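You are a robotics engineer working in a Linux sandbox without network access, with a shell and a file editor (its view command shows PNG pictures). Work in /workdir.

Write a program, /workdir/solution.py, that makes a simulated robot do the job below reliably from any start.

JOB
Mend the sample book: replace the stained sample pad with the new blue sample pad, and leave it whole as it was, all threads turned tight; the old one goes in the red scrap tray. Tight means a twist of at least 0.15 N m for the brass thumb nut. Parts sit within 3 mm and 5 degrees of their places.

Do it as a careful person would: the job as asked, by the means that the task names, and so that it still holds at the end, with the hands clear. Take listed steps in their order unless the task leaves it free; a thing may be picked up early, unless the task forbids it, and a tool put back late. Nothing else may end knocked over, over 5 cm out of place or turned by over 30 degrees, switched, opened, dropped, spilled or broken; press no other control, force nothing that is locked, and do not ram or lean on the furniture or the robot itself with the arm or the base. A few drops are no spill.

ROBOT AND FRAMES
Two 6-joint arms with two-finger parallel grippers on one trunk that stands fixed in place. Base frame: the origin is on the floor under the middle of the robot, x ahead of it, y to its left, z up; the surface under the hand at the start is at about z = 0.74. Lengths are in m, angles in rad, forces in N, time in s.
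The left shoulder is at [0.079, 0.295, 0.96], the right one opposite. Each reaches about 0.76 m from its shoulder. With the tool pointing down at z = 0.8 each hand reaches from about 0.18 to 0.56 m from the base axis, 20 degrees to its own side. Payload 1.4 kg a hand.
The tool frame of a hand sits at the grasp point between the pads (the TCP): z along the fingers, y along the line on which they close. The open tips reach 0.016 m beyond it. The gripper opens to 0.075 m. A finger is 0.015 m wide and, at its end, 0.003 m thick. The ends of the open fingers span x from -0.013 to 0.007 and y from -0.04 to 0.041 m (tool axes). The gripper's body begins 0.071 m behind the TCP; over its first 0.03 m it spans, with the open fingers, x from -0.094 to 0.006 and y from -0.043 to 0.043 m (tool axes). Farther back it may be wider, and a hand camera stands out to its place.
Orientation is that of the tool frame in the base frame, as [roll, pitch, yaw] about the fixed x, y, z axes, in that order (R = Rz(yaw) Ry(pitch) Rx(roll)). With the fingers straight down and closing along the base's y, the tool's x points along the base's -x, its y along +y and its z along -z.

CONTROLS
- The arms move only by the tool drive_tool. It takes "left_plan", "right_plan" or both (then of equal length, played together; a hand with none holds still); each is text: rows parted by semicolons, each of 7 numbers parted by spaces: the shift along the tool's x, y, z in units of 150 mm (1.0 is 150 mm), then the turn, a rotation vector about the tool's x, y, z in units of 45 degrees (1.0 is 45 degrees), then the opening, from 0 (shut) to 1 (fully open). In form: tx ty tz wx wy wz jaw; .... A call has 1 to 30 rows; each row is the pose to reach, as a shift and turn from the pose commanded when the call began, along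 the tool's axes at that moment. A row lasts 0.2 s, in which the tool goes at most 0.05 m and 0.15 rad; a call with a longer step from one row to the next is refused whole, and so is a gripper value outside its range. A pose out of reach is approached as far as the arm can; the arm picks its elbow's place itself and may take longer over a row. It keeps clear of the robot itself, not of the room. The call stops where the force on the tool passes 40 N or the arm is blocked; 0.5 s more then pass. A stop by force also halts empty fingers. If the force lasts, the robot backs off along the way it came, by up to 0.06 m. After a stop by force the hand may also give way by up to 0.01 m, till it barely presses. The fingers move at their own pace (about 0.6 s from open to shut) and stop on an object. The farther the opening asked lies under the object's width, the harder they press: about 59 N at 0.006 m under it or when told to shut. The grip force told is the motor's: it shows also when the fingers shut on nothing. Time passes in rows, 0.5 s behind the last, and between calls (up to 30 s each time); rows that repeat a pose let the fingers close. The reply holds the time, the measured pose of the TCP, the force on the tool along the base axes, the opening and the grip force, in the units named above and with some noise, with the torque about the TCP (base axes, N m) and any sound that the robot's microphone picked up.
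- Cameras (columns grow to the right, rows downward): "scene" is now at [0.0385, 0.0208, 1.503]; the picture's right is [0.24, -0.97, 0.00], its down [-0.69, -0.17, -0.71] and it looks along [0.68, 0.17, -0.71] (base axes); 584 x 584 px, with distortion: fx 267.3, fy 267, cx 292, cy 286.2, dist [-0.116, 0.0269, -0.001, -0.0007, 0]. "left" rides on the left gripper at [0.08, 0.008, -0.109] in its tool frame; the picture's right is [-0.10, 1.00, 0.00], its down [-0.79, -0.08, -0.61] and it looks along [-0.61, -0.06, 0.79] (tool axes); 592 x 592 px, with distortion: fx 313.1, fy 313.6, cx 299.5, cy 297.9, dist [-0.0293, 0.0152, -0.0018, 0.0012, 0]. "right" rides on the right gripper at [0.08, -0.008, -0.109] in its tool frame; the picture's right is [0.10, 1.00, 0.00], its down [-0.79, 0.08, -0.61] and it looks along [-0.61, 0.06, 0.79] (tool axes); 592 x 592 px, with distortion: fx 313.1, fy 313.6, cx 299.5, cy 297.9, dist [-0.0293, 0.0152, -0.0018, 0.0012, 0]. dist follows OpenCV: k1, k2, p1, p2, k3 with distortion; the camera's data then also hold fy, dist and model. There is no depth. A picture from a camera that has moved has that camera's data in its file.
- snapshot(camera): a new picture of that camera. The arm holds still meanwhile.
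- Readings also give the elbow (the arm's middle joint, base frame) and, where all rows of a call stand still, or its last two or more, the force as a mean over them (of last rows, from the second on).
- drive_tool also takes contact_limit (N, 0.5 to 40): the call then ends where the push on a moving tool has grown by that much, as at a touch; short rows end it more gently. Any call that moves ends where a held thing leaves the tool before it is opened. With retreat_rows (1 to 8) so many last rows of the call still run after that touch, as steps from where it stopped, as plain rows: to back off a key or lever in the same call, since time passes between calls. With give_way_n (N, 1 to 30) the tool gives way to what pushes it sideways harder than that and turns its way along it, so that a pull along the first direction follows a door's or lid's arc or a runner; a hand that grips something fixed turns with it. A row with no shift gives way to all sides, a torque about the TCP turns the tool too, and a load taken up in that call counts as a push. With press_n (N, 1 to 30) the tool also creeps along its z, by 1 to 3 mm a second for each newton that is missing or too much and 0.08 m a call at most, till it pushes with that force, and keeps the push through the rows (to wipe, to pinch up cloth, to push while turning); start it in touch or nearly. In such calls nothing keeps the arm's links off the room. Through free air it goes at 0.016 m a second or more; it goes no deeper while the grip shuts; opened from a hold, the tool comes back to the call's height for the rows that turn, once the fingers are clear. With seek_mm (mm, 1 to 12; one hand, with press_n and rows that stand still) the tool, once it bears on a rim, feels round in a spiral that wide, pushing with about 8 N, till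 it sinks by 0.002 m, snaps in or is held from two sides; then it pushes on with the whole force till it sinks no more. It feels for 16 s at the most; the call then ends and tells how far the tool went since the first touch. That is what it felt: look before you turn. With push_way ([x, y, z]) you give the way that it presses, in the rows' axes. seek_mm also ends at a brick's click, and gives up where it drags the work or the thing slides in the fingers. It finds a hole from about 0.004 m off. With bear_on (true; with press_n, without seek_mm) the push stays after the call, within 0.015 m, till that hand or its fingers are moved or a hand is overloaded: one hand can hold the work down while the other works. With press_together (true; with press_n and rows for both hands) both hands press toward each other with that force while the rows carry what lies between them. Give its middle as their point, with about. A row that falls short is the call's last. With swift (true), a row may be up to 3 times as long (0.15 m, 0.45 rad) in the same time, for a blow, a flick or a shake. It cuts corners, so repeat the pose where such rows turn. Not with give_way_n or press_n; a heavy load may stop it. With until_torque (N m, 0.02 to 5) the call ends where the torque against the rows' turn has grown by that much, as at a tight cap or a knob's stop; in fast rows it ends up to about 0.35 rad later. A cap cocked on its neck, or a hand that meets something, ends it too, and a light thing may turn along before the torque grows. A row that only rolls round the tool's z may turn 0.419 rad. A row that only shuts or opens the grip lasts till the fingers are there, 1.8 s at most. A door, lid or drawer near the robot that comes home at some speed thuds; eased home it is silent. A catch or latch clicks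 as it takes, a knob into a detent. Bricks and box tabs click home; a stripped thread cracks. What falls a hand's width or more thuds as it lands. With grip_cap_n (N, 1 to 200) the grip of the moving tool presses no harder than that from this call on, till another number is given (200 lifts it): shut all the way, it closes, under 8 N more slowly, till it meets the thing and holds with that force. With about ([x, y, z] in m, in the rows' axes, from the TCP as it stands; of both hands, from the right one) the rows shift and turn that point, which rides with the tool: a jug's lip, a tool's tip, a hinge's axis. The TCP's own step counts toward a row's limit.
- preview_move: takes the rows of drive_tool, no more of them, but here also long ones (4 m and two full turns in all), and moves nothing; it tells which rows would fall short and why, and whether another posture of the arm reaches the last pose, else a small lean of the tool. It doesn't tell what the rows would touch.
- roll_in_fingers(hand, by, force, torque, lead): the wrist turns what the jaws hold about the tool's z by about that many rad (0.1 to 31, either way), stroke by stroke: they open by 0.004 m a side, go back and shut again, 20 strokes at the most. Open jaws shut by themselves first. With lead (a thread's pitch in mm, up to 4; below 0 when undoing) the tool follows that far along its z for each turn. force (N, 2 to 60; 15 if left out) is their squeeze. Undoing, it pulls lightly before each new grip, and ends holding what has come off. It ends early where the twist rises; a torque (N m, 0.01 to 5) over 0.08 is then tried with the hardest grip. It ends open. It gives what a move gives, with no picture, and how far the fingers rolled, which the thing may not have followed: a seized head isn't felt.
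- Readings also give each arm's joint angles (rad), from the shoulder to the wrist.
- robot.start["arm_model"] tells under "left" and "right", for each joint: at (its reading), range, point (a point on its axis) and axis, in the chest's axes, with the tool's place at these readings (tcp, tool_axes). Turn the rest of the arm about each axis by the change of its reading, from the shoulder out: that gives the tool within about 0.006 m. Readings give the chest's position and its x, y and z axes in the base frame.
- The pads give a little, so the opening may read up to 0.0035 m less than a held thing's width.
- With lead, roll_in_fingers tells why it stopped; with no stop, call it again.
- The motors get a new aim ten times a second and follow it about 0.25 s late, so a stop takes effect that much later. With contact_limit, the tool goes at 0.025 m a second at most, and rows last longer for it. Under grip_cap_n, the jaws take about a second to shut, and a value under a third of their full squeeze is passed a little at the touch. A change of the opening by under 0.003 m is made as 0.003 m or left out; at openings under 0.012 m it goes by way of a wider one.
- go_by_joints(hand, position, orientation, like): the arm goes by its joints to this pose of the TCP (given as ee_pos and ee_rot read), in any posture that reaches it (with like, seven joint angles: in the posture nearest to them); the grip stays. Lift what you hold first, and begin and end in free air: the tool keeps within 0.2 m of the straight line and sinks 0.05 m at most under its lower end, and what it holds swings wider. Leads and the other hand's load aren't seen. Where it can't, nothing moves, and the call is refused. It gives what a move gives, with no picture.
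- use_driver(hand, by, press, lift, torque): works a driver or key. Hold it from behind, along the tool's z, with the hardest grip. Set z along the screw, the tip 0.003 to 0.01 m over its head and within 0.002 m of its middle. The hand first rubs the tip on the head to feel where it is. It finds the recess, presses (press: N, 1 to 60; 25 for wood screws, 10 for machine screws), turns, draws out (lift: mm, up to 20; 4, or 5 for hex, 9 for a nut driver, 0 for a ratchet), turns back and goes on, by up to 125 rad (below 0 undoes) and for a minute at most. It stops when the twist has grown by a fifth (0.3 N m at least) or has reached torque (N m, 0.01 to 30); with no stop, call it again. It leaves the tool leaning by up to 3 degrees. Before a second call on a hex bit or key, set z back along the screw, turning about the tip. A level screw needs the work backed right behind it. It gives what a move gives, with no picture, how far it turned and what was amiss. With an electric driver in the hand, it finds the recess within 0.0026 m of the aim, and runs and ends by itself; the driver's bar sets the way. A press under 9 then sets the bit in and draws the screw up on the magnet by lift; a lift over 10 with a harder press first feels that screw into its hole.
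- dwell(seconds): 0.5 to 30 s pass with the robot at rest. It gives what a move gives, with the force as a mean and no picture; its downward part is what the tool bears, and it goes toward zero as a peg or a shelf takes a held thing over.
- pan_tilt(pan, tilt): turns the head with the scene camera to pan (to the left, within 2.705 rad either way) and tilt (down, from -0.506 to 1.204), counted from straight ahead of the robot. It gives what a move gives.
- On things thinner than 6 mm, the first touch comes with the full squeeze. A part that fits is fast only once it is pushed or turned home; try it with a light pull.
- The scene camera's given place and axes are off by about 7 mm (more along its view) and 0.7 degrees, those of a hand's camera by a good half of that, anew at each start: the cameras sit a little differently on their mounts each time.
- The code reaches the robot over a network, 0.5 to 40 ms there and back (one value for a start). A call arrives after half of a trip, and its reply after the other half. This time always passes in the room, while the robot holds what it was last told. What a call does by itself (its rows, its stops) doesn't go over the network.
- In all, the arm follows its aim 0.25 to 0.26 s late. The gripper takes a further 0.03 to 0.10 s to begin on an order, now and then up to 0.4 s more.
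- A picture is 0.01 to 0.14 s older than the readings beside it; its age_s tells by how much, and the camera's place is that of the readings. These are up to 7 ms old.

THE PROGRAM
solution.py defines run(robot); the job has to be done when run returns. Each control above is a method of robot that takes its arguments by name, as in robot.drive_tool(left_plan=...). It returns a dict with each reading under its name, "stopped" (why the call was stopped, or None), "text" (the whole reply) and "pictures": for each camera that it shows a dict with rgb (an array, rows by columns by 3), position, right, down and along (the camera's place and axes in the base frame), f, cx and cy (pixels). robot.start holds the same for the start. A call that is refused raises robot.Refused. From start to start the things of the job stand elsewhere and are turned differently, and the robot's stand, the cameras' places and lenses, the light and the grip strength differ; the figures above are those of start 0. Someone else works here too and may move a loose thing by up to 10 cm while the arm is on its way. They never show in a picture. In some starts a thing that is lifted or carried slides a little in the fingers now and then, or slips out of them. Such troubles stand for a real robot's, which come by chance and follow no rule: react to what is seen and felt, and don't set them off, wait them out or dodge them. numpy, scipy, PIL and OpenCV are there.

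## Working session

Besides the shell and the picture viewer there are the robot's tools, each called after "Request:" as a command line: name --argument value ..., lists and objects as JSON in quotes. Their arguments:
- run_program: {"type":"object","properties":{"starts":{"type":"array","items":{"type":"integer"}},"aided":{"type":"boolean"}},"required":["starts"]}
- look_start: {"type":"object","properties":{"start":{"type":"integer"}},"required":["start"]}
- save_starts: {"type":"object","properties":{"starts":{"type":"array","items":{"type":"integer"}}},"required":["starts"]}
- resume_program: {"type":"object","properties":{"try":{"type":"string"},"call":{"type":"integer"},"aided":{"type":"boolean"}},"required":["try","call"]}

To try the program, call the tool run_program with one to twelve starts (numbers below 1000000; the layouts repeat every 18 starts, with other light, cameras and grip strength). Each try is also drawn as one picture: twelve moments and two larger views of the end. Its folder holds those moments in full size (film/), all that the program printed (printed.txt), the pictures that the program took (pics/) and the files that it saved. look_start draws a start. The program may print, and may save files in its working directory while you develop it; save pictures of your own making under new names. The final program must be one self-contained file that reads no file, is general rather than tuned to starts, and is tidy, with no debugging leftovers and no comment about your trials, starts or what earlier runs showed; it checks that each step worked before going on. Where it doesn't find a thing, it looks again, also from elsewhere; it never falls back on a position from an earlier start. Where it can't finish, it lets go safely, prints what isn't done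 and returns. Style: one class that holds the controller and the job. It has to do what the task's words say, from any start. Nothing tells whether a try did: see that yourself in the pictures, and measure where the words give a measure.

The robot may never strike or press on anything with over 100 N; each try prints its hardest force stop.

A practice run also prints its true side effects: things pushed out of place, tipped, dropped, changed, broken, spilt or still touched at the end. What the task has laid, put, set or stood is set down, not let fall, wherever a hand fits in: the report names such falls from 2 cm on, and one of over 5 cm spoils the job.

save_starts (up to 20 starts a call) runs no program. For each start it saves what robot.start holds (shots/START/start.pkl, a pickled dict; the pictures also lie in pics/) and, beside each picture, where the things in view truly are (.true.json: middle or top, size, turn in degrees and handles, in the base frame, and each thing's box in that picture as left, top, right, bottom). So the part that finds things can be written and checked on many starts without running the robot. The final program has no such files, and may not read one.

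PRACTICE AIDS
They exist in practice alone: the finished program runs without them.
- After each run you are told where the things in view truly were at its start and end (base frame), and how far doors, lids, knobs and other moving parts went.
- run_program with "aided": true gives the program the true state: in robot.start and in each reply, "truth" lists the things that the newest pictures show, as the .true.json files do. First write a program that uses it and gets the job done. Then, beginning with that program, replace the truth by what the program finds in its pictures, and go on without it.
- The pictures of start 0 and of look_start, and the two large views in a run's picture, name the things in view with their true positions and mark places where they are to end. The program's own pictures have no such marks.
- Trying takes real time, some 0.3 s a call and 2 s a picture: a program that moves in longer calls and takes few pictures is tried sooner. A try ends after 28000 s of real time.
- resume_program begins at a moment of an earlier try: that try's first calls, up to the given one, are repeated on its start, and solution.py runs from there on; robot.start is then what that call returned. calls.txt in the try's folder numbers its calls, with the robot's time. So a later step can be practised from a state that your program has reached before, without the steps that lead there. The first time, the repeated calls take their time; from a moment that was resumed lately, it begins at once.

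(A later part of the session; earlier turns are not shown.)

```bash
cd /workdir; sed -n 1,330p dev/p3_ctl.py
```

```text
class Setback(Exception):
    """A step didn't go as it should."""


class Mender:
    """The controller of the arms, and the job."""

    def __init__(self, robot):
        self.robot = robot
        self.state = robot.start
        self.right, self.left = arm_geometry(robot.start, "right"), arm_geometry(robot.start, "left")
        for arm in (self.right, self.left):
            self.arm = arm                                      # the arm at work
            arm.errors, arm.shift = np.zeros(6), np.zeros(3)    # true minus read joint angles, and place
            arm.sent = self.reading()                           # the pose commanded, as the robot counts it
            arm.aim = self.reading()                            # the true pose that is meant by it
            arm.jaw, arm.push = OPEN, 0.0
            arm.mount = inv(arm.sent) @ view_of(robot.start["pictures"][arm.side]).pose
            arm.calibrated = False
        nut = (NUT_RADIUS, NUT_RADIUS, NUT_HEIGHT)
        self.nuts = [thing_of(name, nut, nut_model, coat(nut, BRASS, 0.009), hold=0.0025, least_share=0.22)
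                     for name in ("first nut", "second nut")]
        self.cover = thing_of("cover", COVER, cover_model, hold=0.0005, seat=COVER_SEAT, patches=[
            Patch(0.075, 0.002, 0.029, 0.008, WOOD), Patch(0.05, -0.023, -0.001, 0.008, LABEL)])
        self.green = thing_of("green pad", PAD, None, coat(PAD, GREEN, 0.012), seat=PAD_SEAT - PAD[2])
        self.old = thing_of("stained pad", PAD, pale_pad_model, coat(PAD, OCHRE, 0.008))
        self.new = thing_of("blue pad", PAD, blue_pad_model, coat(PAD, NAVY, 0.008), floors=(BOARD[2], 0.0))
        self.tray = thing_of("scrap tray", TRAY, tray_model, coat(TRAY, RED, 0.004, 0.026))
        self.board = thing_of("board", BOARD, None, coat(BOARD, OCHRE, 0.009))
        self.book = thing_of("book", None, None, None)
        self.things = [self.book, self.tray, self.board, self.new, self.old, self.cover, *self.nuts]
        self.note_book([self.green, self.old, self.cover], {0, 1})
        self.held, self.load = None, None       # the thing that is carried, and its pose in the hand
        self.free = None                        # the cells of AREA that show bare table
        self.home, self.bench = None, None      # where the book lay, and where it is worked on
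        self.screwed = [0.0, 0.0]               # how far the fingers have turned each nut down
        self.scrapped, self.tight = False, False

    def note_book(self, stack, posts):
        """Record which parts are in the book now, and which posts have their nuts."""
        self.stack, self.posts = stack, set(posts)
        part = stack[-1]
        top = part.seat + part.size[2]
        self.book.shape = book_model(top, sorted(posts))
        self.book.patches = [patch._replace(z=patch.z + part.seat) for patch in part.patches]
        self.book.size = (*COVER[:2], NUT_SEAT + NUT_HEIGHT + 0.002 if posts else POST_TOP)
        self.book.hold = top - 0.018
        for fitted in stack + [self.nuts[post] for post in posts]:
            fitted.pose, fitted.astray = None, False

    # ------------------------------------------------------------ the hand's pose

    def read(self, name):
        return self.state[f"{self.arm.side}_{name}"]

    def reading(self):
        return frame(self.read("ee_pos"), Rotation.from_euler("xyz", self.read("ee_rot")).as_rotvec())

    def corrected(self, reading, errors, shift):
        joints = joints_for(self.arm, reading)[0]
        return shifted(tool_for(self.arm, joints + errors) @ inv(tool_for(self.arm, joints)) @ reading, shift)

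    def hand(self):
        """The true pose of the hand, as far as it is known."""
        return self.corrected(self.reading(), self.arm.errors, self.arm.shift)

    def bearing(self, pose):
        return np.arctan2(pose[1, 3] - self.arm.base[1], pose[0, 3] - self.arm.base[0])

    def ahead(self, bearing, distance, height=0.0):
        return np.r_[self.arm.base[:2] + distance * np.array([np.cos(bearing), np.sin(bearing)]), TABLE + height]

    def nearer(self, pose, by):
        bearing = self.bearing(pose)
        return shifted(pose, (-by * np.cos(bearing), -by * np.sin(bearing), 0))

    def reachable(self, pose, margin=0.06):
        joints, spare = joints_for(self.arm, shifted(pose, -self.arm.shift))
        joints = joints - self.arm.errors
        low, high = self.arm.limits.T
        return spare > 0.006 + margin / 10 and (joints > low + margin).all() and (joints < high - margin).all()

    def within_reach(self, pose, spare):
        """A pose drawn in until the arm has reach to spare: with the elbow straight, its readings can't be trusted."""
        for _ in range(3):
            pose = self.nearer(pose, max(0, spare - joints_for(self.arm, shifted(pose, -self.arm.shift))[1]))
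        return pose

    def others(self, thing):
        return [other for other in self.things if other.pose is not None and other is not thing]

    def bulk(self):
        """Points that fill the hand and its load."""
        solids = gripper_solids(OPEN) + [box_corners(*CAMERA_BOX)]
        return points_in(solids + ([apply(self.load, corners_of(self.held))] if self.held else gripper_solids(0)))

    def room_for(self, poses, but=None, bulk=None):
        """The least distance from the hand and its load, at these poses, to the things on the table."""
        bulk = self.bulk() if bulk is None else bulk
        points = np.vstack([apply(pose, bulk) for pose in poses])
        points = points[points[:, 2] < TABLE + 0.12]
        return min([gap_to(other, points).min(initial=1) for other in self.others(but) if other is not self.board] + [1])

    def possible(self, pose, thing, opening=None):
        """Whether the hand can come down on a thing, or with it, to pose."""
        if not (pose[2, 2] < -0.45 and self.reachable(pose) and self.reachable(raised(pose, 0.02))):
            return False
        solids = gripper_solids(min(OPEN, 2 * thing.size[1] + 0.021) if opening is None else opening)
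        bulk = points_in(solids + [box_corners(*CAMERA_BOX)])
        spare = apply(pose, bulk)[:, 2] - TABLE + np.where(bulk[:, 2] > -0.03, 0.008, -0.004)   # fingertips may touch
        return spare.min() > 0 and self.room_for([pose, withdrawn(pose, 0.015)], thing, bulk) > 0.004

    # ------------------------------------------------------------ moving

    def command_for(self, pose):
        """What to ask of the robot, within its joints' limits, for the hand to be at pose and push as it should."""
        arm = self.arm
        joints = joints_for(arm, shifted(self.within_reach(pose, 0.009), -arm.shift))[0]
        if arm.push:
            levers = [(tool_for(arm, joints + step) - tool_for(arm, joints))[2, 3] / 1e-4 for step in np.eye(6) * 1e-4]
            joints = joints - arm.push * np.array(levers) / STIFFNESS
        low, high = arm.limits.T
        return tool_for(arm, np.clip(joints - arm.errors, low + 0.03, high - 0.03))

    def drive(self, path, **options):
        """Send the hand along a path of true poses."""
        arm, poses = self.arm, [self.arm.sent]
        for pose in path:
            start, goal = poses[-1], self.command_for(pose)
            change = twist(inv(start) @ goal)
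            poses += [goal] if norm(change[:3]) < 0.045 and norm(change[3:]) < 0.145 else self.path(start, goal)
        for first in range(1, len(poses), 22):
            part, units = poses[first:first + 22], np.repeat([0.15, np.pi / 4], 3)
            rows = [np.r_[twist(inv(arm.sent) @ pose) / units, arm.jaw / OPEN] for pose in part]
            plan = "; ".join(" ".join(f"{value:.6f}" for value in row) for row in rows)
            self.state = self.robot.drive_tool(**{arm.side + "_plan": plan}, **options)
            arm.sent = part[-1]
            lag = twist(inv(arm.sent) @ self.reading())
            if self.state["stopped"] or norm(lag[:3]) + 0.1 * norm(lag[3:]) > 0.045 + 0.003 * arm.push:
                arm.sent, arm.aim, arm.push = self.reading(), self.hand(), 0.0
                reason, self.state = self.state["stopped"], self.robot.dwell(seconds=1)
                self.check_load()
                raise Setback(f"the {arm.side} arm stopped short: {reason or 'it was held back'}")
        arm.aim = path[-1]
        self.check_load()

    def check_load(self):
        thing = self.held
        if thing and self.read("opening") < thing.size[1]:
            thing.pose, thing.astray, self.held = self.hand() @ self.load, True, None
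            raise Setback(f"the {thing.name} slipped out of the fingers")

    def path(self, start, goal, step=0.025, turn=0.13):
        """A straight line, on which the wrist turns the way that its joints allow."""
        a, b = joints_for(self.arm, start)[0], joints_for(self.arm, goal)[0]
        change = b - a
        swing = abs(change[5] - change[0]) + abs(change[1:4].sum()) + abs(change[4])
        swing += abs(change[0]) * max(norm(start[:2, 2]), norm(goal[:2, 2]))
        count = int(np.ceil(max(norm((goal - start)[:3, 3]) / step, swing / turn, 1)))
        poses = []
        for share in np.arange(1, count) / count:
            pose = tool_for(self.arm, a + share * change)
            pose[:3, 3] = start[:3, 3] + share * (goal - start)[:3, 3]
            poses.append(pose)
        return poses + [goal]

    def move(self, *goals, step=0.025):
        starts = (self.arm.aim,) + goals
        self.drive([pose for a, b in zip(starts, goals) for pose in self.path(a, b, step)])

    def travel(self, goal):
        """Go up, over and down to goal, no higher than what is in the way demands."""
        for height in TABLE + np.arange(0.05, 0.16, 0.008):
            a, b = (at_height(pose, max(pose[2, 3], height)) for pose in (self.arm.aim, goal))
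            if self.room_for([a] + self.path(a, b)) > 0.014:
                break
        self.move(a, a, b, b, goal, step=0.02)

    def skim(self, *corners):
        """A path past corners on which the hand and its load just clear the table and the things on it."""
        line = [corners[0]] + [pose for a, b in zip(corners, corners[1:]) for pose in self.path(a, b, 0.012)]
        bulk, heights = self.bulk(), []
        for pose in line:
            points = apply(pose, bulk)
            ground = np.max([top_under(other, points) for other in self.others(None)], 0)
            heights.append(pose[2, 3] + (ground + 0.015 - points[:, 2]).max())
        return [at_height(pose, max(heights[max(0, index - 1):index + 2])) for index, pose in enumerate(line)]

    def carry(self, goal):
        """Take the load to goal by the lowest of several ways."""
        start, way = self.arm.aim, (goal - self.arm.aim)[:3, 3]
        line = self.path(start, goal)
        aside = np.cross(way, (0, 0, 1)) / 3
        vias = [shifted(goal, -way), shifted(start, way)] + [shifted(line[len(line) // 2], by) for by in (aside, -aside)]
        routes = [self.skim(start, goal)] + [self.skim(start, via, goal) for via in vias if self.reachable(via)
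                                             and sample(self.inland(0.09), cells_of(via[None, :3, 3]))[0]]
        route = min(routes, key=lambda route: sum((pose @ self.load)[2, 3] - TABLE for pose in route))
        self.move(route[0], *route, route[-1], goal, step=0.0125)

    def settle(self, goal, within=(0.0007, 0.0007, 0.001), tries=6):
        """Aim off until the hand, which friction holds back, has come to goal."""
        for _ in range(tries):
            miss = (goal - self.hand())[:3, 3]
            if (np.abs(miss) < within).all():
                break
            lead = (self.arm.aim - goal)[:3, 3] + miss * (0.7, 0.7, 0.9)
            self.move(shifted(goal, lead.clip((-0.016, -0.016, -0.008), 0.016)))

    def go(self, goal):
        self.move(goal, step=0.008)
        self.settle(goal)

    def set_jaws(self, opening, force=200):
        self.arm.jaw = opening
        self.drive([self.arm.aim], grip_cap_n=force)

    def bear_down(self, force):
        for self.arm.push in np.linspace(self.arm.push, force, 4)[1:]:
            self.drive([self.arm.aim])

    def park(self):
        bearing = 0.1 * np.sign(self.arm.base[1])
        self.travel(hand_pose(self.ahead(bearing, 0.24, 0.2), bearing))

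    def use(self, arm):
        if arm is not self.arm:
            self.park()
            self.arm = arm

    # ------------------------------------------------------------ looking

    def hand_view(self):
        side = self.arm.side
        view = view_of(self.robot.snapshot(camera=side)["pictures"][side])
        view.hand = self.hand()
        view.pose = view.hand @ self.arm.mount
        view.hidden = hull_mask(view, view.hand, gripper_solids(self.read("opening")))
        return view

    def view_past_load(self):
        """A picture that also tells how the held thing sits in the fingers now."""
        view, thing = self.hand_view(), self.held
        play = np.array([0.003, 0.001, 0.001, 0.003, 0.04, 0.01])
        doubts = [doubt_of(0.002, 0.0003, 0.002, 0.001)] if thing in self.nuts else [
            np.diag(play ** 2), np.diag((play * (2.5, 1, 5, 1, 2.5, 1)) ** 2)]
        fits = [fit_edges(view, view.hand @ self.load, thing.shape, doubt) for doubt in doubts]
        fit = fits[-1] if fits[-1].share > fits[0].share + 0.04 else fits[0]
        if fit.share < 0.7 * thing.least_share:
            raise Setback(f"the {thing.name} has shifted in the fingers")
        self.load = inv(view.hand) @ fit.pose
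        view.hidden |= hull_mask(view, fit.pose, [corners_of(thing)])
        return view

    def doubt_about(self, thing):
        """How far off a thing that lies level may be seen; a nut is too small to show its height."""
        if not self.arm.calibrated:
            return doubt_of(0.006, 0.007, 0.045, 0.06, (0, 0, thing.hold))
        if thing in self.nuts:
            return doubt_of(0.004, 0.0003, 0.002, 0.001)
        if thing is self.tray:
            return doubt_of(0.012, 0.002, 0.01, 0.05)
        if thing is self.book and self.cover not in self.stack:
            return doubt_of(0.004, 0.0005, 0.004, 0.04, (0, 0, thing.hold))
        return doubt_of(0.004, 0.002, 0.01, 0.04, (0, 0, thing.hold))

    def track(self, thing, view=None):
        """Refine the pose of a thing that should still lie where it was."""
        guess = levelled(thing.pose, TABLE) if thing is self.book else thing.pose
        fit = fit_edges(view or self.hand_view(), guess, thing.shape, self.doubt_about(thing))
        if fit.share < 0.8 * thing.least_share:
            raise Setback(f"the {thing.name} isn't where it was")
        thing.pose = fit.pose

    def recognise(self, thing, view):
        """Find a thing anywhere near its last place in a close picture; False if it isn't there."""
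        grid = grid_over(thing.pose[:2, 3, None] + (-0.2, 0.2))
        guesses = [match.pose for floor in thing.floors
                   for match in spot(view, thing, grid + (0, 0, floor), self.places_for(thing, grid))[:2]]
        fits = [fit_edges(view, guess, thing.shape, self.doubt_about(thing)) for guess in guesses + [thing.pose]]
        if thing.size == PAD:
            guesses = [right_way_round(view, fit.pose, PAD[2]) for fit in fits if fit.share > 0.15]
            fits = [fit_edges(view, guess, thing.shape, doubt) for guess in guesses
                    for doubt in (self.doubt_about(thing), doubt_of(0.005, 0.005, 0.1, 0.05))]
        fits = [fit for fit in fits if fit.share > thing.least_share]
        if fits:
            thing.pose = max(fits, key=lambda fit: fit.share * fit.count).pose
            if thing is self.book and self.cover not in self.stack and thing.pose[:, 0] @ self.bench[:, 0] < 0:
                thing.pose = thing.pose @ upright((0, 0, 0), np.pi)     # an open book has the same edges both ways
        return bool(fits)

    def make_out(self, thing, views):
        """Find a thing that is astray near its last place, in pictures from several sides; False if it isn't there."""
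        grid = grid_over(thing.pose[:2, 3, None] + (-0.18, 0.18))[::2, ::2]
        places = np.vstack([grid[self.places_for(thing, grid)] + (0, 0, z) for z in np.arange(0.007, 0.09, 0.008)])
        pose, fill = fit_solid(views, thing, places)
        print('    solid', thing.name, f'{fill:.2f}', (apply(pose, (0, 0, thing.size[2] / 2)) * 1e3).round(1), f'{np.degrees(yaw_of(pose)):.0f} {np.degrees(tilt_of(pose)):.0f}'); keep_views(self, thing, views, places)  #DBG
        if fill < 0.35:
            return False
        if pose[2, 2] < 0:
            pose = turned_over(thing, pose)
        if thing in self.nuts:
            thing.pose = self.resting_nut(thing, pose, views)
            return True
        doubt = doubt_of(0.004, 0.004, 0.08, 0.04)
        fits = [[fit_edges(view, pose @ upright((0, 0, 0), yaw), thing.shape, doubt) for view in views] for yaw in (0, np.pi)]
        fit = max(max(fits, key=lambda group: sum(fit.count for fit in group)), key=lambda fit: fit.share * fit.count)
        if fit.share > thing.least_share:
            thing.pose = fit.pose
        return fit.share > thing.least_share

    def resting_nut(self, nut, pose, views):
        """From a nut's rough pose, the one in which it lies upright, upside down or on its rim."""
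        middle, axis = apply(pose, (0, 0, NUT_HEIGHT / 2)), pose[:3, 2]
        if axis[2] < 0.5:
            axis = axis if axis @ nut.pose[:3, 2] > 0 else -axis
            yaw, tilt = np.arctan2(axis[1], axis[0]), np.pi / 2
        else:
            level = upright(middle - (0, 0, NUT_HEIGHT / 2), 0)
            yaw, tilt = 0, np.pi * (sum(shows_hole(view, level) for view in views) > 1)
        return upright(middle, yaw) @ frame(turn=(0, tilt, 0)) @ frame((0, 0, -NUT_HEIGHT / 2))

    def viewpoint(self, thing, side=0.0, pitch=None, distance=None):
        """A pose from which the camera has a thing in full view, with the hand clear of everything."""
        top = raised(thing.pose, thing.patches[0].z)
        back = frame((0, 0, -(distance or 0.025 + (3 if thing.astray else 2) * thing.size[1])))
        for lean in np.arange(0, 0.61, 0.1) if pitch is None else [pitch]:
            pose = hand_pose(top[:3, 3], self.bearing(top) + side, lean) @ back
            if self.reachable(pose, 0.15):
                break
        pose = self.within_reach(pose, 0.02)
```

```bash
cd /workdir; sed -n 331,630p dev/p3_ctl.py
```

```text
        while self.room_for([pose]) < 0.02:
            pose = self.within_reach(raised(pose, 0.005), 0.02)
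        return pose

    def look_at(self, thing, side=0.0):
        self.travel(self.viewpoint(thing, side))
        if self.arm.jaw < OPEN:
            self.set_jaws(OPEN)
        return self.hand_view()

    def inspect(self, thing):
        for _ in range(3):
            before = thing.pose
            if thing.astray:
                found = self.make_out(thing, [self.look_at(thing, side) for side in (-1.5, 0, 1.5)])
            else:
                found = self.recognise(thing, self.look_at(thing))
            if apart(before, thing.pose) < 0.04:
                break
        return found

    def survey(self):
        """Look over the table from above, and map where it is bare."""
        grid, views, outward = grid_over(AREA), [], np.sign(self.arm.base[1])
        free = np.zeros(grid.shape[:2], bool)
        for bearing, pitch in ((-0.8, 0.15), (-0.55, 0.45), (-0.25, 0.15), (0.05, 0.45), (0.25, 0.15)):
            self.travel(hand_pose(self.ahead(outward * bearing, 0.29, 0.3), outward * bearing, pitch))
            views.append(self.hand_view())
            colours, seen = top_view(views[-1], grid)
            free |= seen & (cv2.blur(likeness(colours, MAT), (3, 3)) > 0.5)
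        self.free = cv2.morphologyEx(free.astype(np.uint8), cv2.MORPH_OPEN, np.ones((5, 5), np.uint8))
        return views

    def inland(self, margin):
        """The cells of AREA that lie on the table, farther than margin from its edge."""
        table = cv2.fillConvexPoly(self.free.copy(), cv2.convexHull(cv2.findNonZero(self.free)), 1)
        return (cv2.distanceTransform(table, cv2.DIST_L2, 5) * CELL > margin).astype(np.uint8)

    def places_for(self, thing, grid):
        """The cells of a grid that lie on the table, and not where a thing of the same colour is."""
        allowed = sample(self.inland(0), cells_of(grid)) > 0
        if thing is self.old and self.board.pose is not None:
            allowed &= gap_to(self.board, grid) > 0.005
        if thing in self.nuts:
            taken = [nut.pose[:3, 3] for nut in self.nuts if nut in self.others(thing)]
            for place in taken + [apply(self.book.pose, POSTS[post]) for post in self.posts]:
                allowed &= norm((grid - place)[..., :2], axis=-1) > 0.02
        return allowed

    def matches_in(self, views, thing):
        grid = grid_over(AREA) + (0, 0, thing.floors[0])
        matches = [match for view in views for match in spot(view, thing, grid, self.places_for(thing, grid))]
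        return sorted(matches, key=lambda match: -match.score)

    def find(self, thing):
        """Look closely at a thing; if it isn't there, search the table for it."""
        if thing.pose is not None and self.inspect(thing):
            return
        tried, last = [], thing.pose
        for match in self.matches_in(self.survey(), thing):
            if len(tried) < 4 and all(apart(match.pose, pose) > 0.04 for pose in tried):
                tried.append(match.pose)
                thing.pose = match.pose
                if self.inspect(thing):
                    return
        thing.pose = None if last is None else levelled(last, TABLE)
        thing.astray = not thing.astray and thing not in (self.book, self.tray)     # look the other way next time
        raise Setback(f"the {thing.name} can't be found")

    def calibrate_mount(self):
        """Find where the camera sits on the hand, from the outline of the open fingers."""
        for turn in (0, 0.8, -1.6):
            self.move(self.arm.aim @ upright((0, 0, 0), turn))
            view = self.hand_view()
            view.pose, view.hidden = self.arm.mount, None
            fit = fit_edges(view, np.eye(4), finger_model(self.read("opening")), doubt_of(0.004, 0.005, 0.006, 0.006))
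            if fit.share > 0.6:
                self.arm.mount = inv(fit.pose) @ self.arm.mount
                return
        raise Setback(f"the {self.arm.side} camera doesn't see its fingers")

    def calibrate_joints(self, thing):
        """Look at a thing that lies on the table from several sides and solve for the joints' errors."""
        arm, sights, place = self.arm, [], levelled(thing.pose, TABLE)
        for side, pitch, distance in ((-1.4, 0, 0.06), (-0.7, 0.35, 0.09), (0, 0, 0.06), (0, 0.5, 0.06),
                                      (0.7, 0.35, 0.09), (1.4, 0, 0.06)):
            self.travel(self.viewpoint(thing, side, pitch, distance))
            view = self.hand_view()
            doubt = doubt_of(0.008, 0.005, 0.04, 0.06, (inv(place) @ view.hand)[:3, 3])
            fit = fit_edges(view, thing.pose, thing.shape, doubt)
            if fit.share > 0.45 and fit.count > 22:
                held = inv(fit.pose) @ view.hand
                noise = 4 * inv(fit.firmness) + doubt_of(0.0008, 0.0005, 0.004, 0.003, held[:3, 3])
                sights.append((self.reading(), held, np.linalg.cholesky(inv(noise)).T))
        if len(sights) < 4:
            raise Setback(f"the {thing.name} wasn't seen well from all sides")

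        def unpack(values):
            return values[:6], values[6:9], place @ upright((*values[9:11], 0), values[11])

        def misfit(values):
            errors, shift, pose = unpack(values)
            terms = [weight @ twist(inv(pose) @ self.corrected(read, errors, shift) @ inv(held))
                     for read, held, weight in sights]
            drift = (self.corrected(middle, errors, shift) - middle)[:3, 3]
            return np.concatenate(terms + [values / spread, drift / 0.003])

        middle = hand_pose(self.ahead(0, 0.35, 0.2), 0)
        spread = np.array([0.01, 0.015, 0.025, 0.05, 0.03, 0.08, 0.03, 0.03, 0.003, 0.03, 0.03, 0.1])
        solution = least_squares(misfit, np.zeros(12), x_scale=spread, loss="soft_l1", f_scale=2)
        if solution.cost > 150:
            raise Setback(f"the views of the {thing.name} don't agree")
        arm.errors, arm.shift, thing.pose = unpack(solution.x)
        arm.aim, arm.calibrated = self.corrected(arm.sent, arm.errors, arm.shift), True
        print('calib', len(sights), np.degrees(arm.errors).round(2), solution.x[6:].round(4), solution.cost)  #DBG

    # ------------------------------------------------------------ handling

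    def free_spots(self, thing, near, yaws):
        """Poses on the bare table that leave room round a thing, the nearest first."""
        grid, free = grid_over(AREA), self.free.copy()
        length, width, _ = thing.size
        if thing is self.book:
            free[gap_to(thing, grid) < 0.03] = 1
        for other in self.others(thing):
            free[gap_to(other, grid) < (0.035 if other is self.book else 0.005)] = 0
        room = cv2.distanceTransform(free, cv2.DIST_L2, 5) * CELL - width - 0.025
        places = grid[::3, ::3][room[::3, ::3] > 0]
        for place in places[np.argsort(norm(places - near, axis=1))]:
            for yaw in yaws:
                pose = upright(place, yaw)
                ends = apply(pose, np.outer((-1, 1), (length - width / 2, 0, 0)))
                if sample(room, cells_of(ends)).min() > 0:
                    yield pose

    def rest_spots(self, thing):
        """Where a part can wait: the pads between the arms, the others on the outer side."""
        near = np.array([0.34, -0.02, TABLE]) if thing.size == PAD else self.ahead(0.2, 0.28)
        return list(islice(self.free_spots(thing, near, np.pi / 4 * np.array([-2, 2, -3, 1, -1, 3, 0, 4])), 400))

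    def choose_grip(self, thing, goals, grips=grips_on):
        """The first grip that the hand can take and bring to one of goals, with that goal; or None."""
        for grip in grips(thing):
            if self.possible(thing.pose @ grip, thing):
                for goal in goals:
                    if self.possible(goal @ grip, thing) and self.reachable(raised(goal @ grip, 0.04)):
                        return grip, goal
        return None

    def reach_for(self, thing, grip, width):
        """Come down on a thing, correcting by sight, until it is between the fingers."""
        above = withdrawn(thing.pose @ grip, 0.03)
        if apart(self.arm.aim, above) > 0.012 or norm(twist(inv(self.arm.aim) @ above)[3:]) > 0.3:
            self.travel(above)
        self.arm.jaw = min(OPEN, width + 0.021)
        for _ in range(3):
            if tilt_of(thing.pose) < 1.2:
                self.track(thing)
            goal = thing.pose @ grip
            if norm((goal - self.hand())[:3, 3]) < 0.002:
                break
            if (self.hand() - goal)[2, 3] > 0.012:
                self.move(withdrawn(goal, norm((self.arm.aim - goal)[:3, 3])), goal, step=0.008)
            self.settle(goal)
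        if (self.hand() - goal)[2, 3] > 0.005 + 0.01 * abs(goal[2, 1]):
            raise Setback(f"the fingers didn't get down to the {thing.name}")

    def shut_on(self, width, force=200):
        self.set_jaws(0, force)
        if abs(self.read("opening") - width + 0.001) > 0.004:
            raise Setback("the fingers didn't get a proper grip")

    def close_on(self, thing, grip, width, force=200):
        self.reach_for(thing, grip, width)
        self.shut_on(width, force)

    def take_up(self, thing, pose):
        """Count a gripped thing as carried; the fingers have centred it between them."""
        load = inv(self.hand()) @ pose
        load[1, 3] = 0
        self.held, self.load, thing.pose = thing, load, None

    def pick(self, thing, grip):
        """Lift a thing a little, and see that it sits well in the fingers."""
        self.close_on(thing, grip, 2 * thing.size[1])
        place = thing.pose
        self.take_up(thing, place)
        before = self.load
        self.move(raised(self.arm.aim, 0.018), step=0.006)
        if tilt_of(place) < 1.2:
            self.view_past_load()
        if tilt_of(place) < 0.1 and (self.load - before)[2, 3] > 0.004:
            self.set_down(place)
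            raise Setback(f"the {thing.name} slid toward the fingertips")

    def let_go(self):
        """Stop bearing down, and open the fingers."""
        if self.held:
            self.held.pose, self.held = self.hand() @ self.load, None
        if self.arm.push:
            self.bear_down(0)
        elif (self.hand() - self.arm.aim)[2, 3] > 0.002:
            self.move(at_height(self.arm.aim, self.hand()[2, 3] - 0.001), step=0.005)
        self.set_jaws(min(OPEN, self.read("opening") + 0.021))

    def set_down(self, goal, onto=None):
        """Lower the held thing to goal until it bears, and let go; goal moves with the thing onto."""
        thing = self.held
        self.carry(raised(goal @ inv(self.load), 0.04 if onto is self.tray else 0.015))
        if onto:
            relative = inv(onto.pose) @ goal
            self.track(onto, self.view_past_load())
            goal = levelled(onto.pose @ relative)
        pose = goal @ inv(self.load)
        self.settle(at_height(pose, self.hand()[2, 3]), (0.002, 0.002, 0.005))
        for depth in (0.002, 0.006, 0.01):
            self.move(at_height(shifted(pose, (self.arm.aim - pose)[:3, 3]), pose[2, 3] - depth), step=0.004)
            if (self.hand() - self.arm.aim)[2, 3] > 0.0045:
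                break
        self.let_go()
        thing.pose = shifted(goal, (thing.pose - goal)[:3, 3] * (1, 1, 0))
        self.move(raised(self.arm.aim, 0.035), step=0.01)

    def put_aside(self):
        thing = self.held
        for goal in self.rest_spots(thing):
            if self.possible(goal @ inv(self.load), thing):
                return self.set_down(goal)
        raise Setback(f"there is no room for the {thing.name}")

    def rake(self, thing):
        """Reach over a thing with shut fingers and draw its nearer end toward the robot."""
        length, width, _ = thing.size
        end, side = np.sign(apply(inv(thing.pose), self.arm.base)[:2])
        for share, pitch, roll in product((0.5, 0.8), np.arange(0, 1.06, 0.07), (1, -1)):
            tip = thing.pose @ frame((end * share * length, -side * (width + 0.008 + 0.012 * pitch), 0.003))
            pose = hand_pose(tip[:3, 3], self.bearing(tip), pitch) @ frame((0, 0, -TIP), (0, 0, roll * np.pi / 2))
            if self.possible(pose, thing, 0):
                break
        else:
            raise Setback(f"the {thing.name} lies out of reach")
        relative = inv(thing.pose) @ pose
        self.travel(raised(pose, thing.size[2] + 0.02))
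        self.track(thing)
        pose = shifted(pose, (thing.pose @ relative - pose)[:3, 3])
        self.set_jaws(0)
        self.go(pose)
        for by in (0.02, 0.04, 0.06):
            lead = (self.arm.aim - self.hand())[2, 3]
            self.move(raised(self.nearer(pose, by), np.clip(lead, -0.006, 0.01)), step=0.004)
        self.move(raised(self.nearer(self.hand(), -0.006), 0.04), step=0.008)

    def drag_clear(self, thing):
        """Press the shut fingers on a thing and draw it away from what hems it in; False if they can't get at it."""
        body = apply(thing.pose, points_in([corners_of(thing)]))
        tip = apply(thing.pose, (0, 0, thing.size[2] / 2))
        tip[2] = min(tip[2] + thing.size[2] / 2 / max(abs(thing.pose[2, 2]), 0.01), body[:, 2].max())
        poses = (hand_pose(tip, self.bearing(frame(tip)) + roll, pitch) @ frame((0, 0, -TIP))
                 for pitch, roll in product((0, 0.3), (0, 1, -1, 1.9, -1.9)))
        pose = next((pose for pose in poses if self.possible(pose, thing, 0)), None)
        if pose is None:
            return False

        def merit(by):
            room = sum(min(0.04, self.room_for([frame(share * by)], thing, body)) for share in (0.3, 1))
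            return room - 0.1 * norm(tip + by - self.ahead(self.bearing(pose) / 2, 0.33))

        by = max((apply(upright((0, 0, 0), way), (0.035, 0, 0)) for way in np.arange(24) * np.pi / 12), key=merit)
        self.travel(raised(pose, 0.025))
        self.set_jaws(0)
        self.go(raised(pose, 0.002))
        self.move(raised(self.arm.aim, -0.002))
        self.bear_down(5)
        for _ in range(3):
            self.move(at_height(shifted(self.arm.aim, 0.45 * by), self.hand()[2, 3]), step=0.003)
            show(self, '   drag')  #DBG
        self.move(self.hand(), step=0.005)
        self.bear_down(0)
        self.move(raised(self.arm.aim, 0.04), step=0.008)
        thing.pose = shifted(thing.pose, by)
        return True

    def plan_carry(self, thing, goals):
        """Find a thing, bring it where it can be gripped, and choose a grip and one of the poses that goals() gives."""
        for _ in range(6):
            self.find(thing)
            choice = self.choose_grip(thing, goals())
            if choice:
                return choice
            if not self.drag_clear(thing):
                self.rake(thing)
        raise Setback(f"the {thing.name} can't be gripped where it lies")
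```

```bash
cd /workdir; cat dev/p4_job.py
```

```text
    # ------------------------------------------------------------ the book

    def slide_book(self, *route):
        """Slide the book along a route of poses, as far as the arm reaches."""
        book = self.book
        for short in np.arange(0, 0.045, 0.005):
            poses = route[:-1] + (self.nearer(route[-1], short),)
            grips = (grip for grip in grips_on(book) if self.possible(book.pose @ grip, book)
                     and all(self.reachable(pose @ grip) for pose in poses))
            grip = next(grips, None)
            if grip is not None:
                break
        else:
            return self.rake(book)
        self.close_on(book, grip, 2 * COVER[1], 40)
        grip = inv(levelled(book.pose, TABLE)) @ self.hand()
        self.move(*(raised(pose @ grip, 0.003) for pose in poses), step=0.008)
        self.settle(poses[-1] @ grip, (0.001, 0.001, 0.004))
        self.move(shifted(self.arm.aim, 0.7 * (self.hand() - self.arm.aim)[:3, 3]))
        book.pose = poses[-1]
        self.let_go()
        self.move(raised(self.arm.aim, 0.05), step=0.01)

    def book_is_at(self, pose, distance, angle):
        return apart(self.book.pose, pose) < distance and abs(wrap(yaw_of(self.book.pose) - yaw_of(pose))) < angle

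    def choose_bench(self):
        """A place that the book can slide to, where it lies across the arm and the wrist turns freely over it."""
        book, bearing = self.book, self.bearing(self.book.pose)
        near, body = self.ahead(np.clip(bearing, -0.45, -0.25), 0.34), points_in([corners_of(book)])
        across = np.pi / 2 * np.sign(wrap(yaw_of(book.pose) - bearing))

        def cost(bench):
            route = [shifted(book.pose, share * (bench - book.pose)[:3, 3]) for share in np.linspace(0.15, 1, 9)]
            points = np.vstack([apply(pose, body) for pose in route + [bench]])
            room = min([gap_to(other, points).min() for other in self.others(book)] + [0.02])
            return norm(bench[:3, 3] - near) - 5 * room

        spots = islice(self.free_spots(book, near, [self.bearing(frame(near)) + across]), 150)
        bench = min(spots, key=cost, default=frame(near))
        return upright(bench[:3, 3], self.bearing(bench) + across)

    def fetch_book(self):
        """See that the book lies on the bench."""
        self.use(self.left)
        for _ in range(5):
            self.find(self.book)
            if self.bench is None:
                self.home, self.bench = levelled(self.book.pose, TABLE), self.choose_bench()
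            if self.book_is_at(self.bench, 0.025, 0.25):
                return
            self.slide_book(upright(self.bench[:3, 3], yaw_of(self.book.pose)), self.bench)
        raise Setback("the book can't be brought within reach")

    def return_book(self):
        self.use(self.left)
        self.find(self.book)
        for _ in range(3):
            if not self.book_is_at(self.home, 0.003, 0.04):
                self.slide_book(upright((*self.book.pose[:2, 3], TABLE), yaw_of(self.home)), self.home)
                self.find(self.book)
        if not self.book_is_at(self.home, 0.045, 0.3):
            raise Setback("the book isn't back in its place")

    def take_off(self, part):
        """Lift the uppermost part off the posts and lay it on the table."""
        self.fetch_book()
        seat = frame((0, 0, part.seat))
        self.close_on(self.book, seat @ self.high_grip(part, self.book.pose @ seat), 2 * part.size[1])
        self.note_book(self.stack[:-1], ())
        self.lift_off(part, self.book.pose @ seat)

    def high_grip(self, part, pose):
        """A grip on a part at pose that keeps off what lies under it."""
        for grip in grips_on(part):
            if self.reachable(pose @ grip):
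                return raised(grip, part.size[2] - 0.0088 - part.hold)
        raise Setback(f"the {part.name} can't be gripped on the book")

    def lift_off(self, part, pose):
        """Draw a gripped part straight up, see that the book stays behind, and lay the part on the table."""
        self.take_up(part, pose)
        start = self.arm.aim
        clear = raised(start, max(0.012, TABLE + POST_TOP + 0.016 - pose[2, 3]))
        self.move(clear, step=0.003)
        if part not in self.nuts:
            self.peek()
        view = self.view_past_load()
        try:
            self.track(self.book, view)
        except Setback:
            self.move(clear, start, step=0.005)
            self.let_go()
            part.astray = True
            raise
        self.put_aside()
        self.find(part)

    def peek(self):
        """Carry the held part to where the book shows beside it."""
        aside = frame((0.02 * np.sign(self.load[1, 1]), -0.022, POST_TOP + 0.015))
        self.carry(levelled(self.book.pose, TABLE) @ aside @ inv(self.load))

    def put_on(self, part):
        """Pick a part up by its middle and thread it on the posts."""
        self.fetch_book()
        for _ in range(3):
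            grip, goal = self.plan_carry(part, lambda: self.rest_spots(part))
            if norm(grip[:2, 3]) < 0.005 and grip[2, 2] < -0.999:
                break
            self.pick(part, grip)
            self.set_down(goal)
        self.pick(part, grip)
        self.peek()
        self.track(self.book, self.view_past_load())
        pose = levelled(self.book.pose) @ frame((0, 0, POST_TOP + 0.003)) @ inv(self.load)
        self.move(raised(pose, 0.008), pose, step=0.008)
        self.settle(pose, (0.0005, 0.0005, 0.003))
        self.rock_down(self.book.pose[2, 3] + part.seat)
        self.let_go()
        self.note_book(self.stack + [part], ())
        self.find(self.book)

    def rock_down(self, floor):
        """Let the held part sink to the height floor under a light touch, rocking it so that it doesn't catch."""
        centre, beat, stuck = self.arm.aim, 0, 0
        pivot, height = (centre @ self.load)[:3, 3], (self.hand() @ self.load)[2, 3]
        while height > floor + 0.0015:
            radius, top, path = min(0.002 + 0.0007 * stuck, 0.005), self.hand()[2, 3] - 0.001, []
            for share in np.linspace(0, 1, 22):
                beat += 1
                sway = radius * np.sin(0.55 * beat) * np.array([np.cos(0.13 * beat), np.sin(0.13 * beat), 0])
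                turn = (0, 0, 0.015 * np.sin(0.37 * beat)) + min(stuck, 2) * 0.012 * np.sin(0.2 * beat) * centre[:3, 1]
                pose = frame(pivot + sway, turn) @ frame(-pivot) @ centre
                path.append(at_height(pose, top - share * (0.002 if stuck else 0.004)))
            self.drive(path)
            before, height = height, (self.hand() @ self.load)[2, 3]
            stuck = stuck + 1 if before - height < 0.001 else 0
            print(f'   rock {(height - floor) * 1e3:.1f}')  #DBG
            if stuck > 1 and height < floor + 0.0035:
                break
            if stuck > 14 or beat > 1000:
                raise Setback(f"the {self.held.name} doesn't go down on the posts")

    # ------------------------------------------------------------ the nuts

    def reach_for_nut(self, post, rise, roll):
        """Bring the fingers round the nut on a post with the wrist rolled; return the nut's pose."""
        rise = np.clip(rise, 0, THREAD)
        foot = frame(POSTS[post] + (0, 0, NUT_SEAT + rise))
        heading = self.bearing(self.book.pose @ foot) + roll - yaw_of(self.book.pose)
        grip = foot @ hand_pose((0, 0, 0.006 - 0.7 * rise + TIP), heading)
        if norm((self.book.pose @ grip - self.arm.aim)[:3, 3]) < 0.02:
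            self.move(self.book.pose @ grip)
            self.settle(self.book.pose @ grip)
        self.reach_for(self.book, grip, 2 * NUT_RADIUS)
        return self.book.pose @ foot

    def shut_on_nut(self, post, force):
        try:
            self.shut_on(2 * NUT_RADIUS, force)
        except Setback:
            self.note_book(self.stack, self.posts - {post})
            self.nuts[post].pose, self.nuts[post].astray = self.book.pose @ frame(POSTS[post] + (0, 0, NUT_SEAT)), True
            raise

    def roll_nut(self, post, by, drift=np.zeros(3)):
        """Roll the hand down a nut's thread, or up if by is negative.

        Returns the wrist's effort, friction included, from how far it trails its command.
        """
        arm, start, count = self.arm, self.arm.aim, int(np.ceil(abs(by) / 0.135))
        self.drive([shifted(start @ upright((0, 0, LEAD * by * share), by * share), share * drift)
                    for share in np.arange(1, count + 1) / count])
        self.screwed[post] += by
        return np.sign(by) * STIFFNESS[5] * (joints_for(arm, self.reading())[0] - joints_for(arm, arm.sent)[0])[5]

    def spin_nut(self, post, by, rise, place):
        """Turn a loose nut by a whole stroke, keeping the book from wandering off its place; return the nut's pose."""
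        foot = self.reach_for_nut(post, rise, by / 2)
        self.shut_on_nut(post, 30)
        before = self.hand()
        drift = (apply(place, POSTS[post]) - self.arm.aim[:3, 3]) * (1, 1, 0)
        self.roll_nut(post, by, drift.clip(-0.004, 0.004))
        self.book.pose = shifted(self.book.pose, (self.hand() - before)[:3, 3] * (1, 1, 0))
        show(self, '   spin')  #DBG
        return self.hand() @ inv(before) @ foot

    def wrench(self, post, by, push):
        """Turn a seated nut step by step, pressing on it so that the book doesn't turn along.

        It ends early when the nut is tight, the book turns or the fingers slip. Returns the
        greatest twist that the nut took, and by how much harder to press the next time.
        """
        way = np.sign(by)
        self.reach_for_nut(post, 0, by / 2 - self.screwed[post] % FLAT)
        self.roll_nut(post, -way * 0.27)
        idle = np.mean([self.roll_nut(post, way * 0.09) for _ in range(3)])
        self.shut_on_nut(post, 200)
        self.bear_down(push)
        start, yaw, height = self.screwed[post], yaw_of(self.book.pose), self.hand()[2, 3]
        twists, harder = [], 0
        while abs(self.screwed[post] - start) < abs(by) - 0.01 and not harder and way * max(twists + [0]) < TIGHT:
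            twists.append(self.roll_nut(post, way * FLAT / (2 if twists and twists[-1] < 0.1 else 4)) - idle)
            show(self, f'   wrench {self.screwed[post]:.1f} {twists[-1]:.3f} idle {idle:.3f}')  #DBG
            if twists[-1] > 0.15:
                self.track(self.book)
            if self.hand()[2, 3] < height - 0.0025:
                harder = -4
            elif abs(wrap(yaw_of(self.book.pose) - yaw)) > 0.09:
                harder = 5
        self.roll_nut(post, -way * 0.02)
        self.let_go()
        return max(twists), harder

    def unscrew(self, post):
        """Turn a nut off its post and lay it on the table."""
        self.fetch_book()
        push = 18
        for _ in range(5):
            harder = self.wrench(post, -3 * FLAT, push)[1]
            push += harder
            if not harder:
                break
        else:
            raise Setback("the thumb nut doesn't come loose")
        place = self.book.pose
        for stroke in range(11):
            if stroke:
                self.let_go()
            pose = self.spin_nut(post, -STROKE, LEAD * STROKE * stroke, place)
        self.set_jaws(0)
        self.note_book(self.stack, self.posts - {post})
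        self.lift_off(self.nuts[post], pose)

    def start_nut(self, post):
        """Set a nut on the cover, where its place is seen exactly, and from there on its post."""
        nut, book = self.nuts[post], self.book
        self.pick(nut, self.plan_carry(nut, lambda: [nut.pose])[0])
        heading = yaw_of(book.pose) + (0 if post else np.pi)
        rest = apply(levelled(book.pose, TABLE), (0, 0.012, NUT_SEAT))
        self.set_down(upright(rest, heading - heading_of(inv(self.load))), book)
        grip = hand_pose((0, 0, nut.hold + TIP), heading - yaw_of(nut.pose))
        self.close_on(nut, grip, 2 * NUT_RADIUS)
        view = self.hand_view()
        self.track(book, view)
        nut.pose = levelled(nut.pose, (book.pose @ frame((0, 0.012, NUT_SEAT)))[2, 3])
        self.track(nut, view)
        floor = nut.pose[2, 3]
        self.held, self.load, nut.pose = nut, inv(view.hand) @ nut.pose, None
        print('   nut in hand', self.load[:3, 3] * 1e3, floor)  #DBG
        self.move(raised(self.arm.aim, 0.018), step=0.004)
        for peck in range(16):
            miss = 0.0006 * np.sqrt(peck) * np.array([np.cos(2.4 * peck), np.sin(2.4 * peck), 0])
            goal = np.r_[apply(book.pose, POSTS[post] + (0, 0, POST_TOP) + miss)[:2], floor + 0.0105]
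            pose = shifted(self.arm.aim, goal - (self.arm.aim @ self.load)[:3, 3])
            self.move(at_height(self.arm.aim, pose[2, 3] + 0.005), raised(pose, 0.005), pose, step=0.006)
            self.settle(pose, (0.0003, 0.0003, 0.0012), 8)
            show(self, f'   hover {(self.hand() - pose)[:3, 3] * 1e3}')  #DBG
            start, axis = self.arm.aim, (self.arm.aim @ self.load)[:3, 3]
            depth = start[2, 3] - pose[2, 3] + 0.009
            self.drive([upright(axis - (0, 0, depth * min(1, beat / 10)), 0.06 * np.sin(beat * np.pi / 3.5))
                        @ frame(-axis) @ start for beat in range(1, 15)])
            height = (self.hand() @ self.load)[2, 3] - floor
            show(self, f'   peck {peck} {height * 1e3:.1f} {(self.hand() - pose)[:2, 3] * 1e3}')  #DBG
            if height < 0.0062:
                break
        else:
            raise Setback("the thumb nut doesn't go on its post")
        self.let_go()
        self.screwed[post] = 0.0
        self.note_book(self.stack, self.posts | {post})

    def screw_down(self, post):
        """Spin a nut down until it is near its seat."""
        place = self.book.pose
        while self.screwed[post] < 8.5 * STROKE:
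            self.spin_nut(post, STROKE, THREAD - LEAD * self.screwed[post], place)
            self.let_go()

    def tighten(self, post):
        push = 18
        for _ in range(14):
            greatest, harder = self.wrench(post, 5 * FLAT, push)
            if greatest > (TIGHT_ENOUGH if harder else TIGHT):
                return
            push = np.clip(push + harder, 10, 28)
        raise Setback("the thumb nut doesn't get tight")

    # ------------------------------------------------------------ the job

    def tray_spots(self):
        """Poses of a pad on the tray's floor, the roomiest first."""
        tray, corners = self.tray, corners_of(self.old)
        poses = [levelled(tray.pose, TABLE) @ upright((x, y, TRAY_WALL), yaw) for x, y, yaw in product(
            np.linspace(-0.06, 0.06, 9), np.linspace(-0.042, 0.042, 7), np.arange(24) * np.pi / 12)]
        rooms = [(TRAY[:2] - np.abs(apply(inv(tray.pose) @ pose, corners)[:, :2])).min() - TRAY_WALL for pose in poses]
        return [poses[index] for index in np.argsort(rooms)[::-1] if rooms[index] > 0.008]

    def scrap(self):
        """Lay the stained pad in the tray, with the arm that is nearer to it."""
        if self.tray.pose is None:
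            self.find(self.tray)
        self.use(self.right if self.tray.pose[1, 3] < 0.02 else self.left)
        if not self.arm.calibrated:
            self.find(self.old)
            self.calibrate_joints(self.old)
        self.find(self.tray)
        grip, goal = self.plan_carry(self.old, self.tray_spots)
        self.pick(self.old, grip)
        self.set_down(goal, self.tray)
        self.find(self.tray)
        self.find(self.old)
        self.scrapped = (np.abs(apply(inv(self.tray.pose) @ self.old.pose, corners_of(self.old))) < TRAY).all()
        if not self.scrapped:
            raise Setback("the stained pad doesn't lie in the tray")

    def get_ready(self):
        for self.arm in (self.right, self.left):
            self.park()
            self.calibrate_mount()
        self.find(self.book)
        self.calibrate_joints(self.book)
        views = self.survey()
        for thing in (self.tray, self.board, self.new):
            thing.pose = next((match.pose for match in self.matches_in(views, thing)), None)
        self.fetch_book()
        self.calibrate_joints(self.book)

    def work(self):
        """Do what is left of the job."""
        if self.bench is None:
            self.get_ready()
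        for thing in self.things:
            if thing.astray:
                self.retrieve(thing)
        if self.new not in self.stack:
            while self.posts:
                self.unscrew(max(self.posts))
            while self.old in self.stack:
                self.take_off(self.stack[-1])
            if not self.scrapped:
                self.scrap()
            self.put_on(self.new)
        if self.cover not in self.stack:
            self.put_on(self.cover)
        if not self.tight:
            for post in (0, 1):
                self.fetch_book()
                if post not in self.posts:
                    self.start_nut(post)
                self.screw_down(post)
            for post in (1, 0, 1, 0):       # each nut eases the other as it squeezes the pads
                self.tighten(post)
            self.tight = True
        self.return_book()
        self.park()

    # ------------------------------------------------------------ setbacks

    def free_hand(self):
        """Lay down or let go of what is in the fingers, rise, and tell the robot exactly where to be."""
        arm = self.arm
        if self.held:
            self.held.astray = True
            self.put_aside()
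        self.let_go()
        self.move(withdrawn(arm.aim, max(0, TABLE + 0.1 - arm.aim[2, 3])), step=0.01)
        self.park()
        with suppress(self.robot.Refused):
            self.state = self.robot.go_by_joints(
                hand=arm.side, position=arm.sent[:3, 3].tolist(), like=self.read("joint angles"),
                orientation=Rotation.from_matrix(arm.sent[:3, :3]).as_euler("xyz").tolist())
        self.set_jaws(OPEN)

    def is_back_on(self, part):
        """Whether a part that was astray sits on the posts; if so, it counts as in the book."""
        place = inv(self.book.pose) @ part.pose
        if part in self.nuts:
            post = self.nuts.index(part)
            if apart(place, frame(POSTS[post])) < 0.003 and place[2, 3] < POST_TOP - 0.001 and tilt_of(place) < 0.1:
                self.note_book(self.stack, self.posts | {post})
        elif norm(place[:3, 3] - (0, 0, part.seat)) < 0.003 and norm(twist(place)[3:]) < 0.06:
            self.note_book(self.stack + [part], ())
        return not part.astray

    def retrieve(self, part):
        """Find a part that is astray, and regrip it until it lies on the table the right way up."""
        for _ in range(8):
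            self.find(part)
            if self.is_back_on(part):
                return
            tilt, height = tilt_of(part.pose), part.pose[2, 3] - TABLE
            if tilt < 0.06 and min(abs(height - floor) for floor in part.floors) < 0.005:
                part.pose = levelled(part.pose, TABLE + min(part.floors, key=lambda floor: abs(height - floor)))
                part.astray = False
                return
            choice = self.righting_grip(part) if tilt > 1.2 and part in self.nuts else self.choose_grip(
                part, self.rest_spots(part))
            if choice:
                self.pick(part, choice[0])
                self.set_down(choice[1])
            elif not self.drag_clear(part):
                self.rake(part)
        raise Setback(f"the {part.name} can't be laid flat")

    def righting_grip(self, nut):
        """A grip on a nut that isn't upright, and a pose from which it settles as near upright as may be."""
        swing, lie = list(grips_round(nut, (-0.53, 0.79), [0])), nut.pose
        spots = [spot for spot in self.rest_spots(nut) if all(self.possible(spot @ grip, nut) for grip in swing)][:8]
        for tilt, spin in product((0.15, 0.35, np.pi / 2 + 0.2, np.pi / 2 + 0.3, np.pi), np.arange(12) * FLAT):
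            nut.pose = lie @ upright((0, 0, 0), spin)
            height = NUT_RADIUS * np.sin(tilt) + NUT_HEIGHT / 2 * abs(np.cos(tilt)) - 0.001
            attitude = frame((0, 0, height), (0, tilt, 0)) @ frame((0, 0, -NUT_HEIGHT / 2))
            choice = abs(nut.pose[2, 1]) < 0.2 and self.choose_grip(nut, [spot @ attitude for spot in spots], grips_round)
            if choice:
                return choice
        return None

    def mend(self):
        for attempt in range(ATTEMPTS + 1):
            try:
                if attempt:
                    self.free_hand()
                if attempt < ATTEMPTS:
                    self.work()
                    print("The sample book is mended.")
                    return
            except (Setback, self.robot.Refused) as trouble:
                print(f"Setback: {trouble}.")
                import traceback; print('SETBACK', self.robot.n, [f'{f.name}:{f.lineno}' for f in traceback.extract_tb(trouble.__traceback__) if f.name != 'g']); keep(self, f'setback{attempt}')  #DBG
        steps = {"the stained pad isn't in the tray": self.scrapped, "the blue pad isn't in": self.new in self.stack,
                 "the cover isn't on": self.cover in self.stack, "the nuts haven't been tightened": self.tight}
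        print("Not done:", "; ".join(step for step, done in steps.items() if not done) or "the book isn't put back")
```

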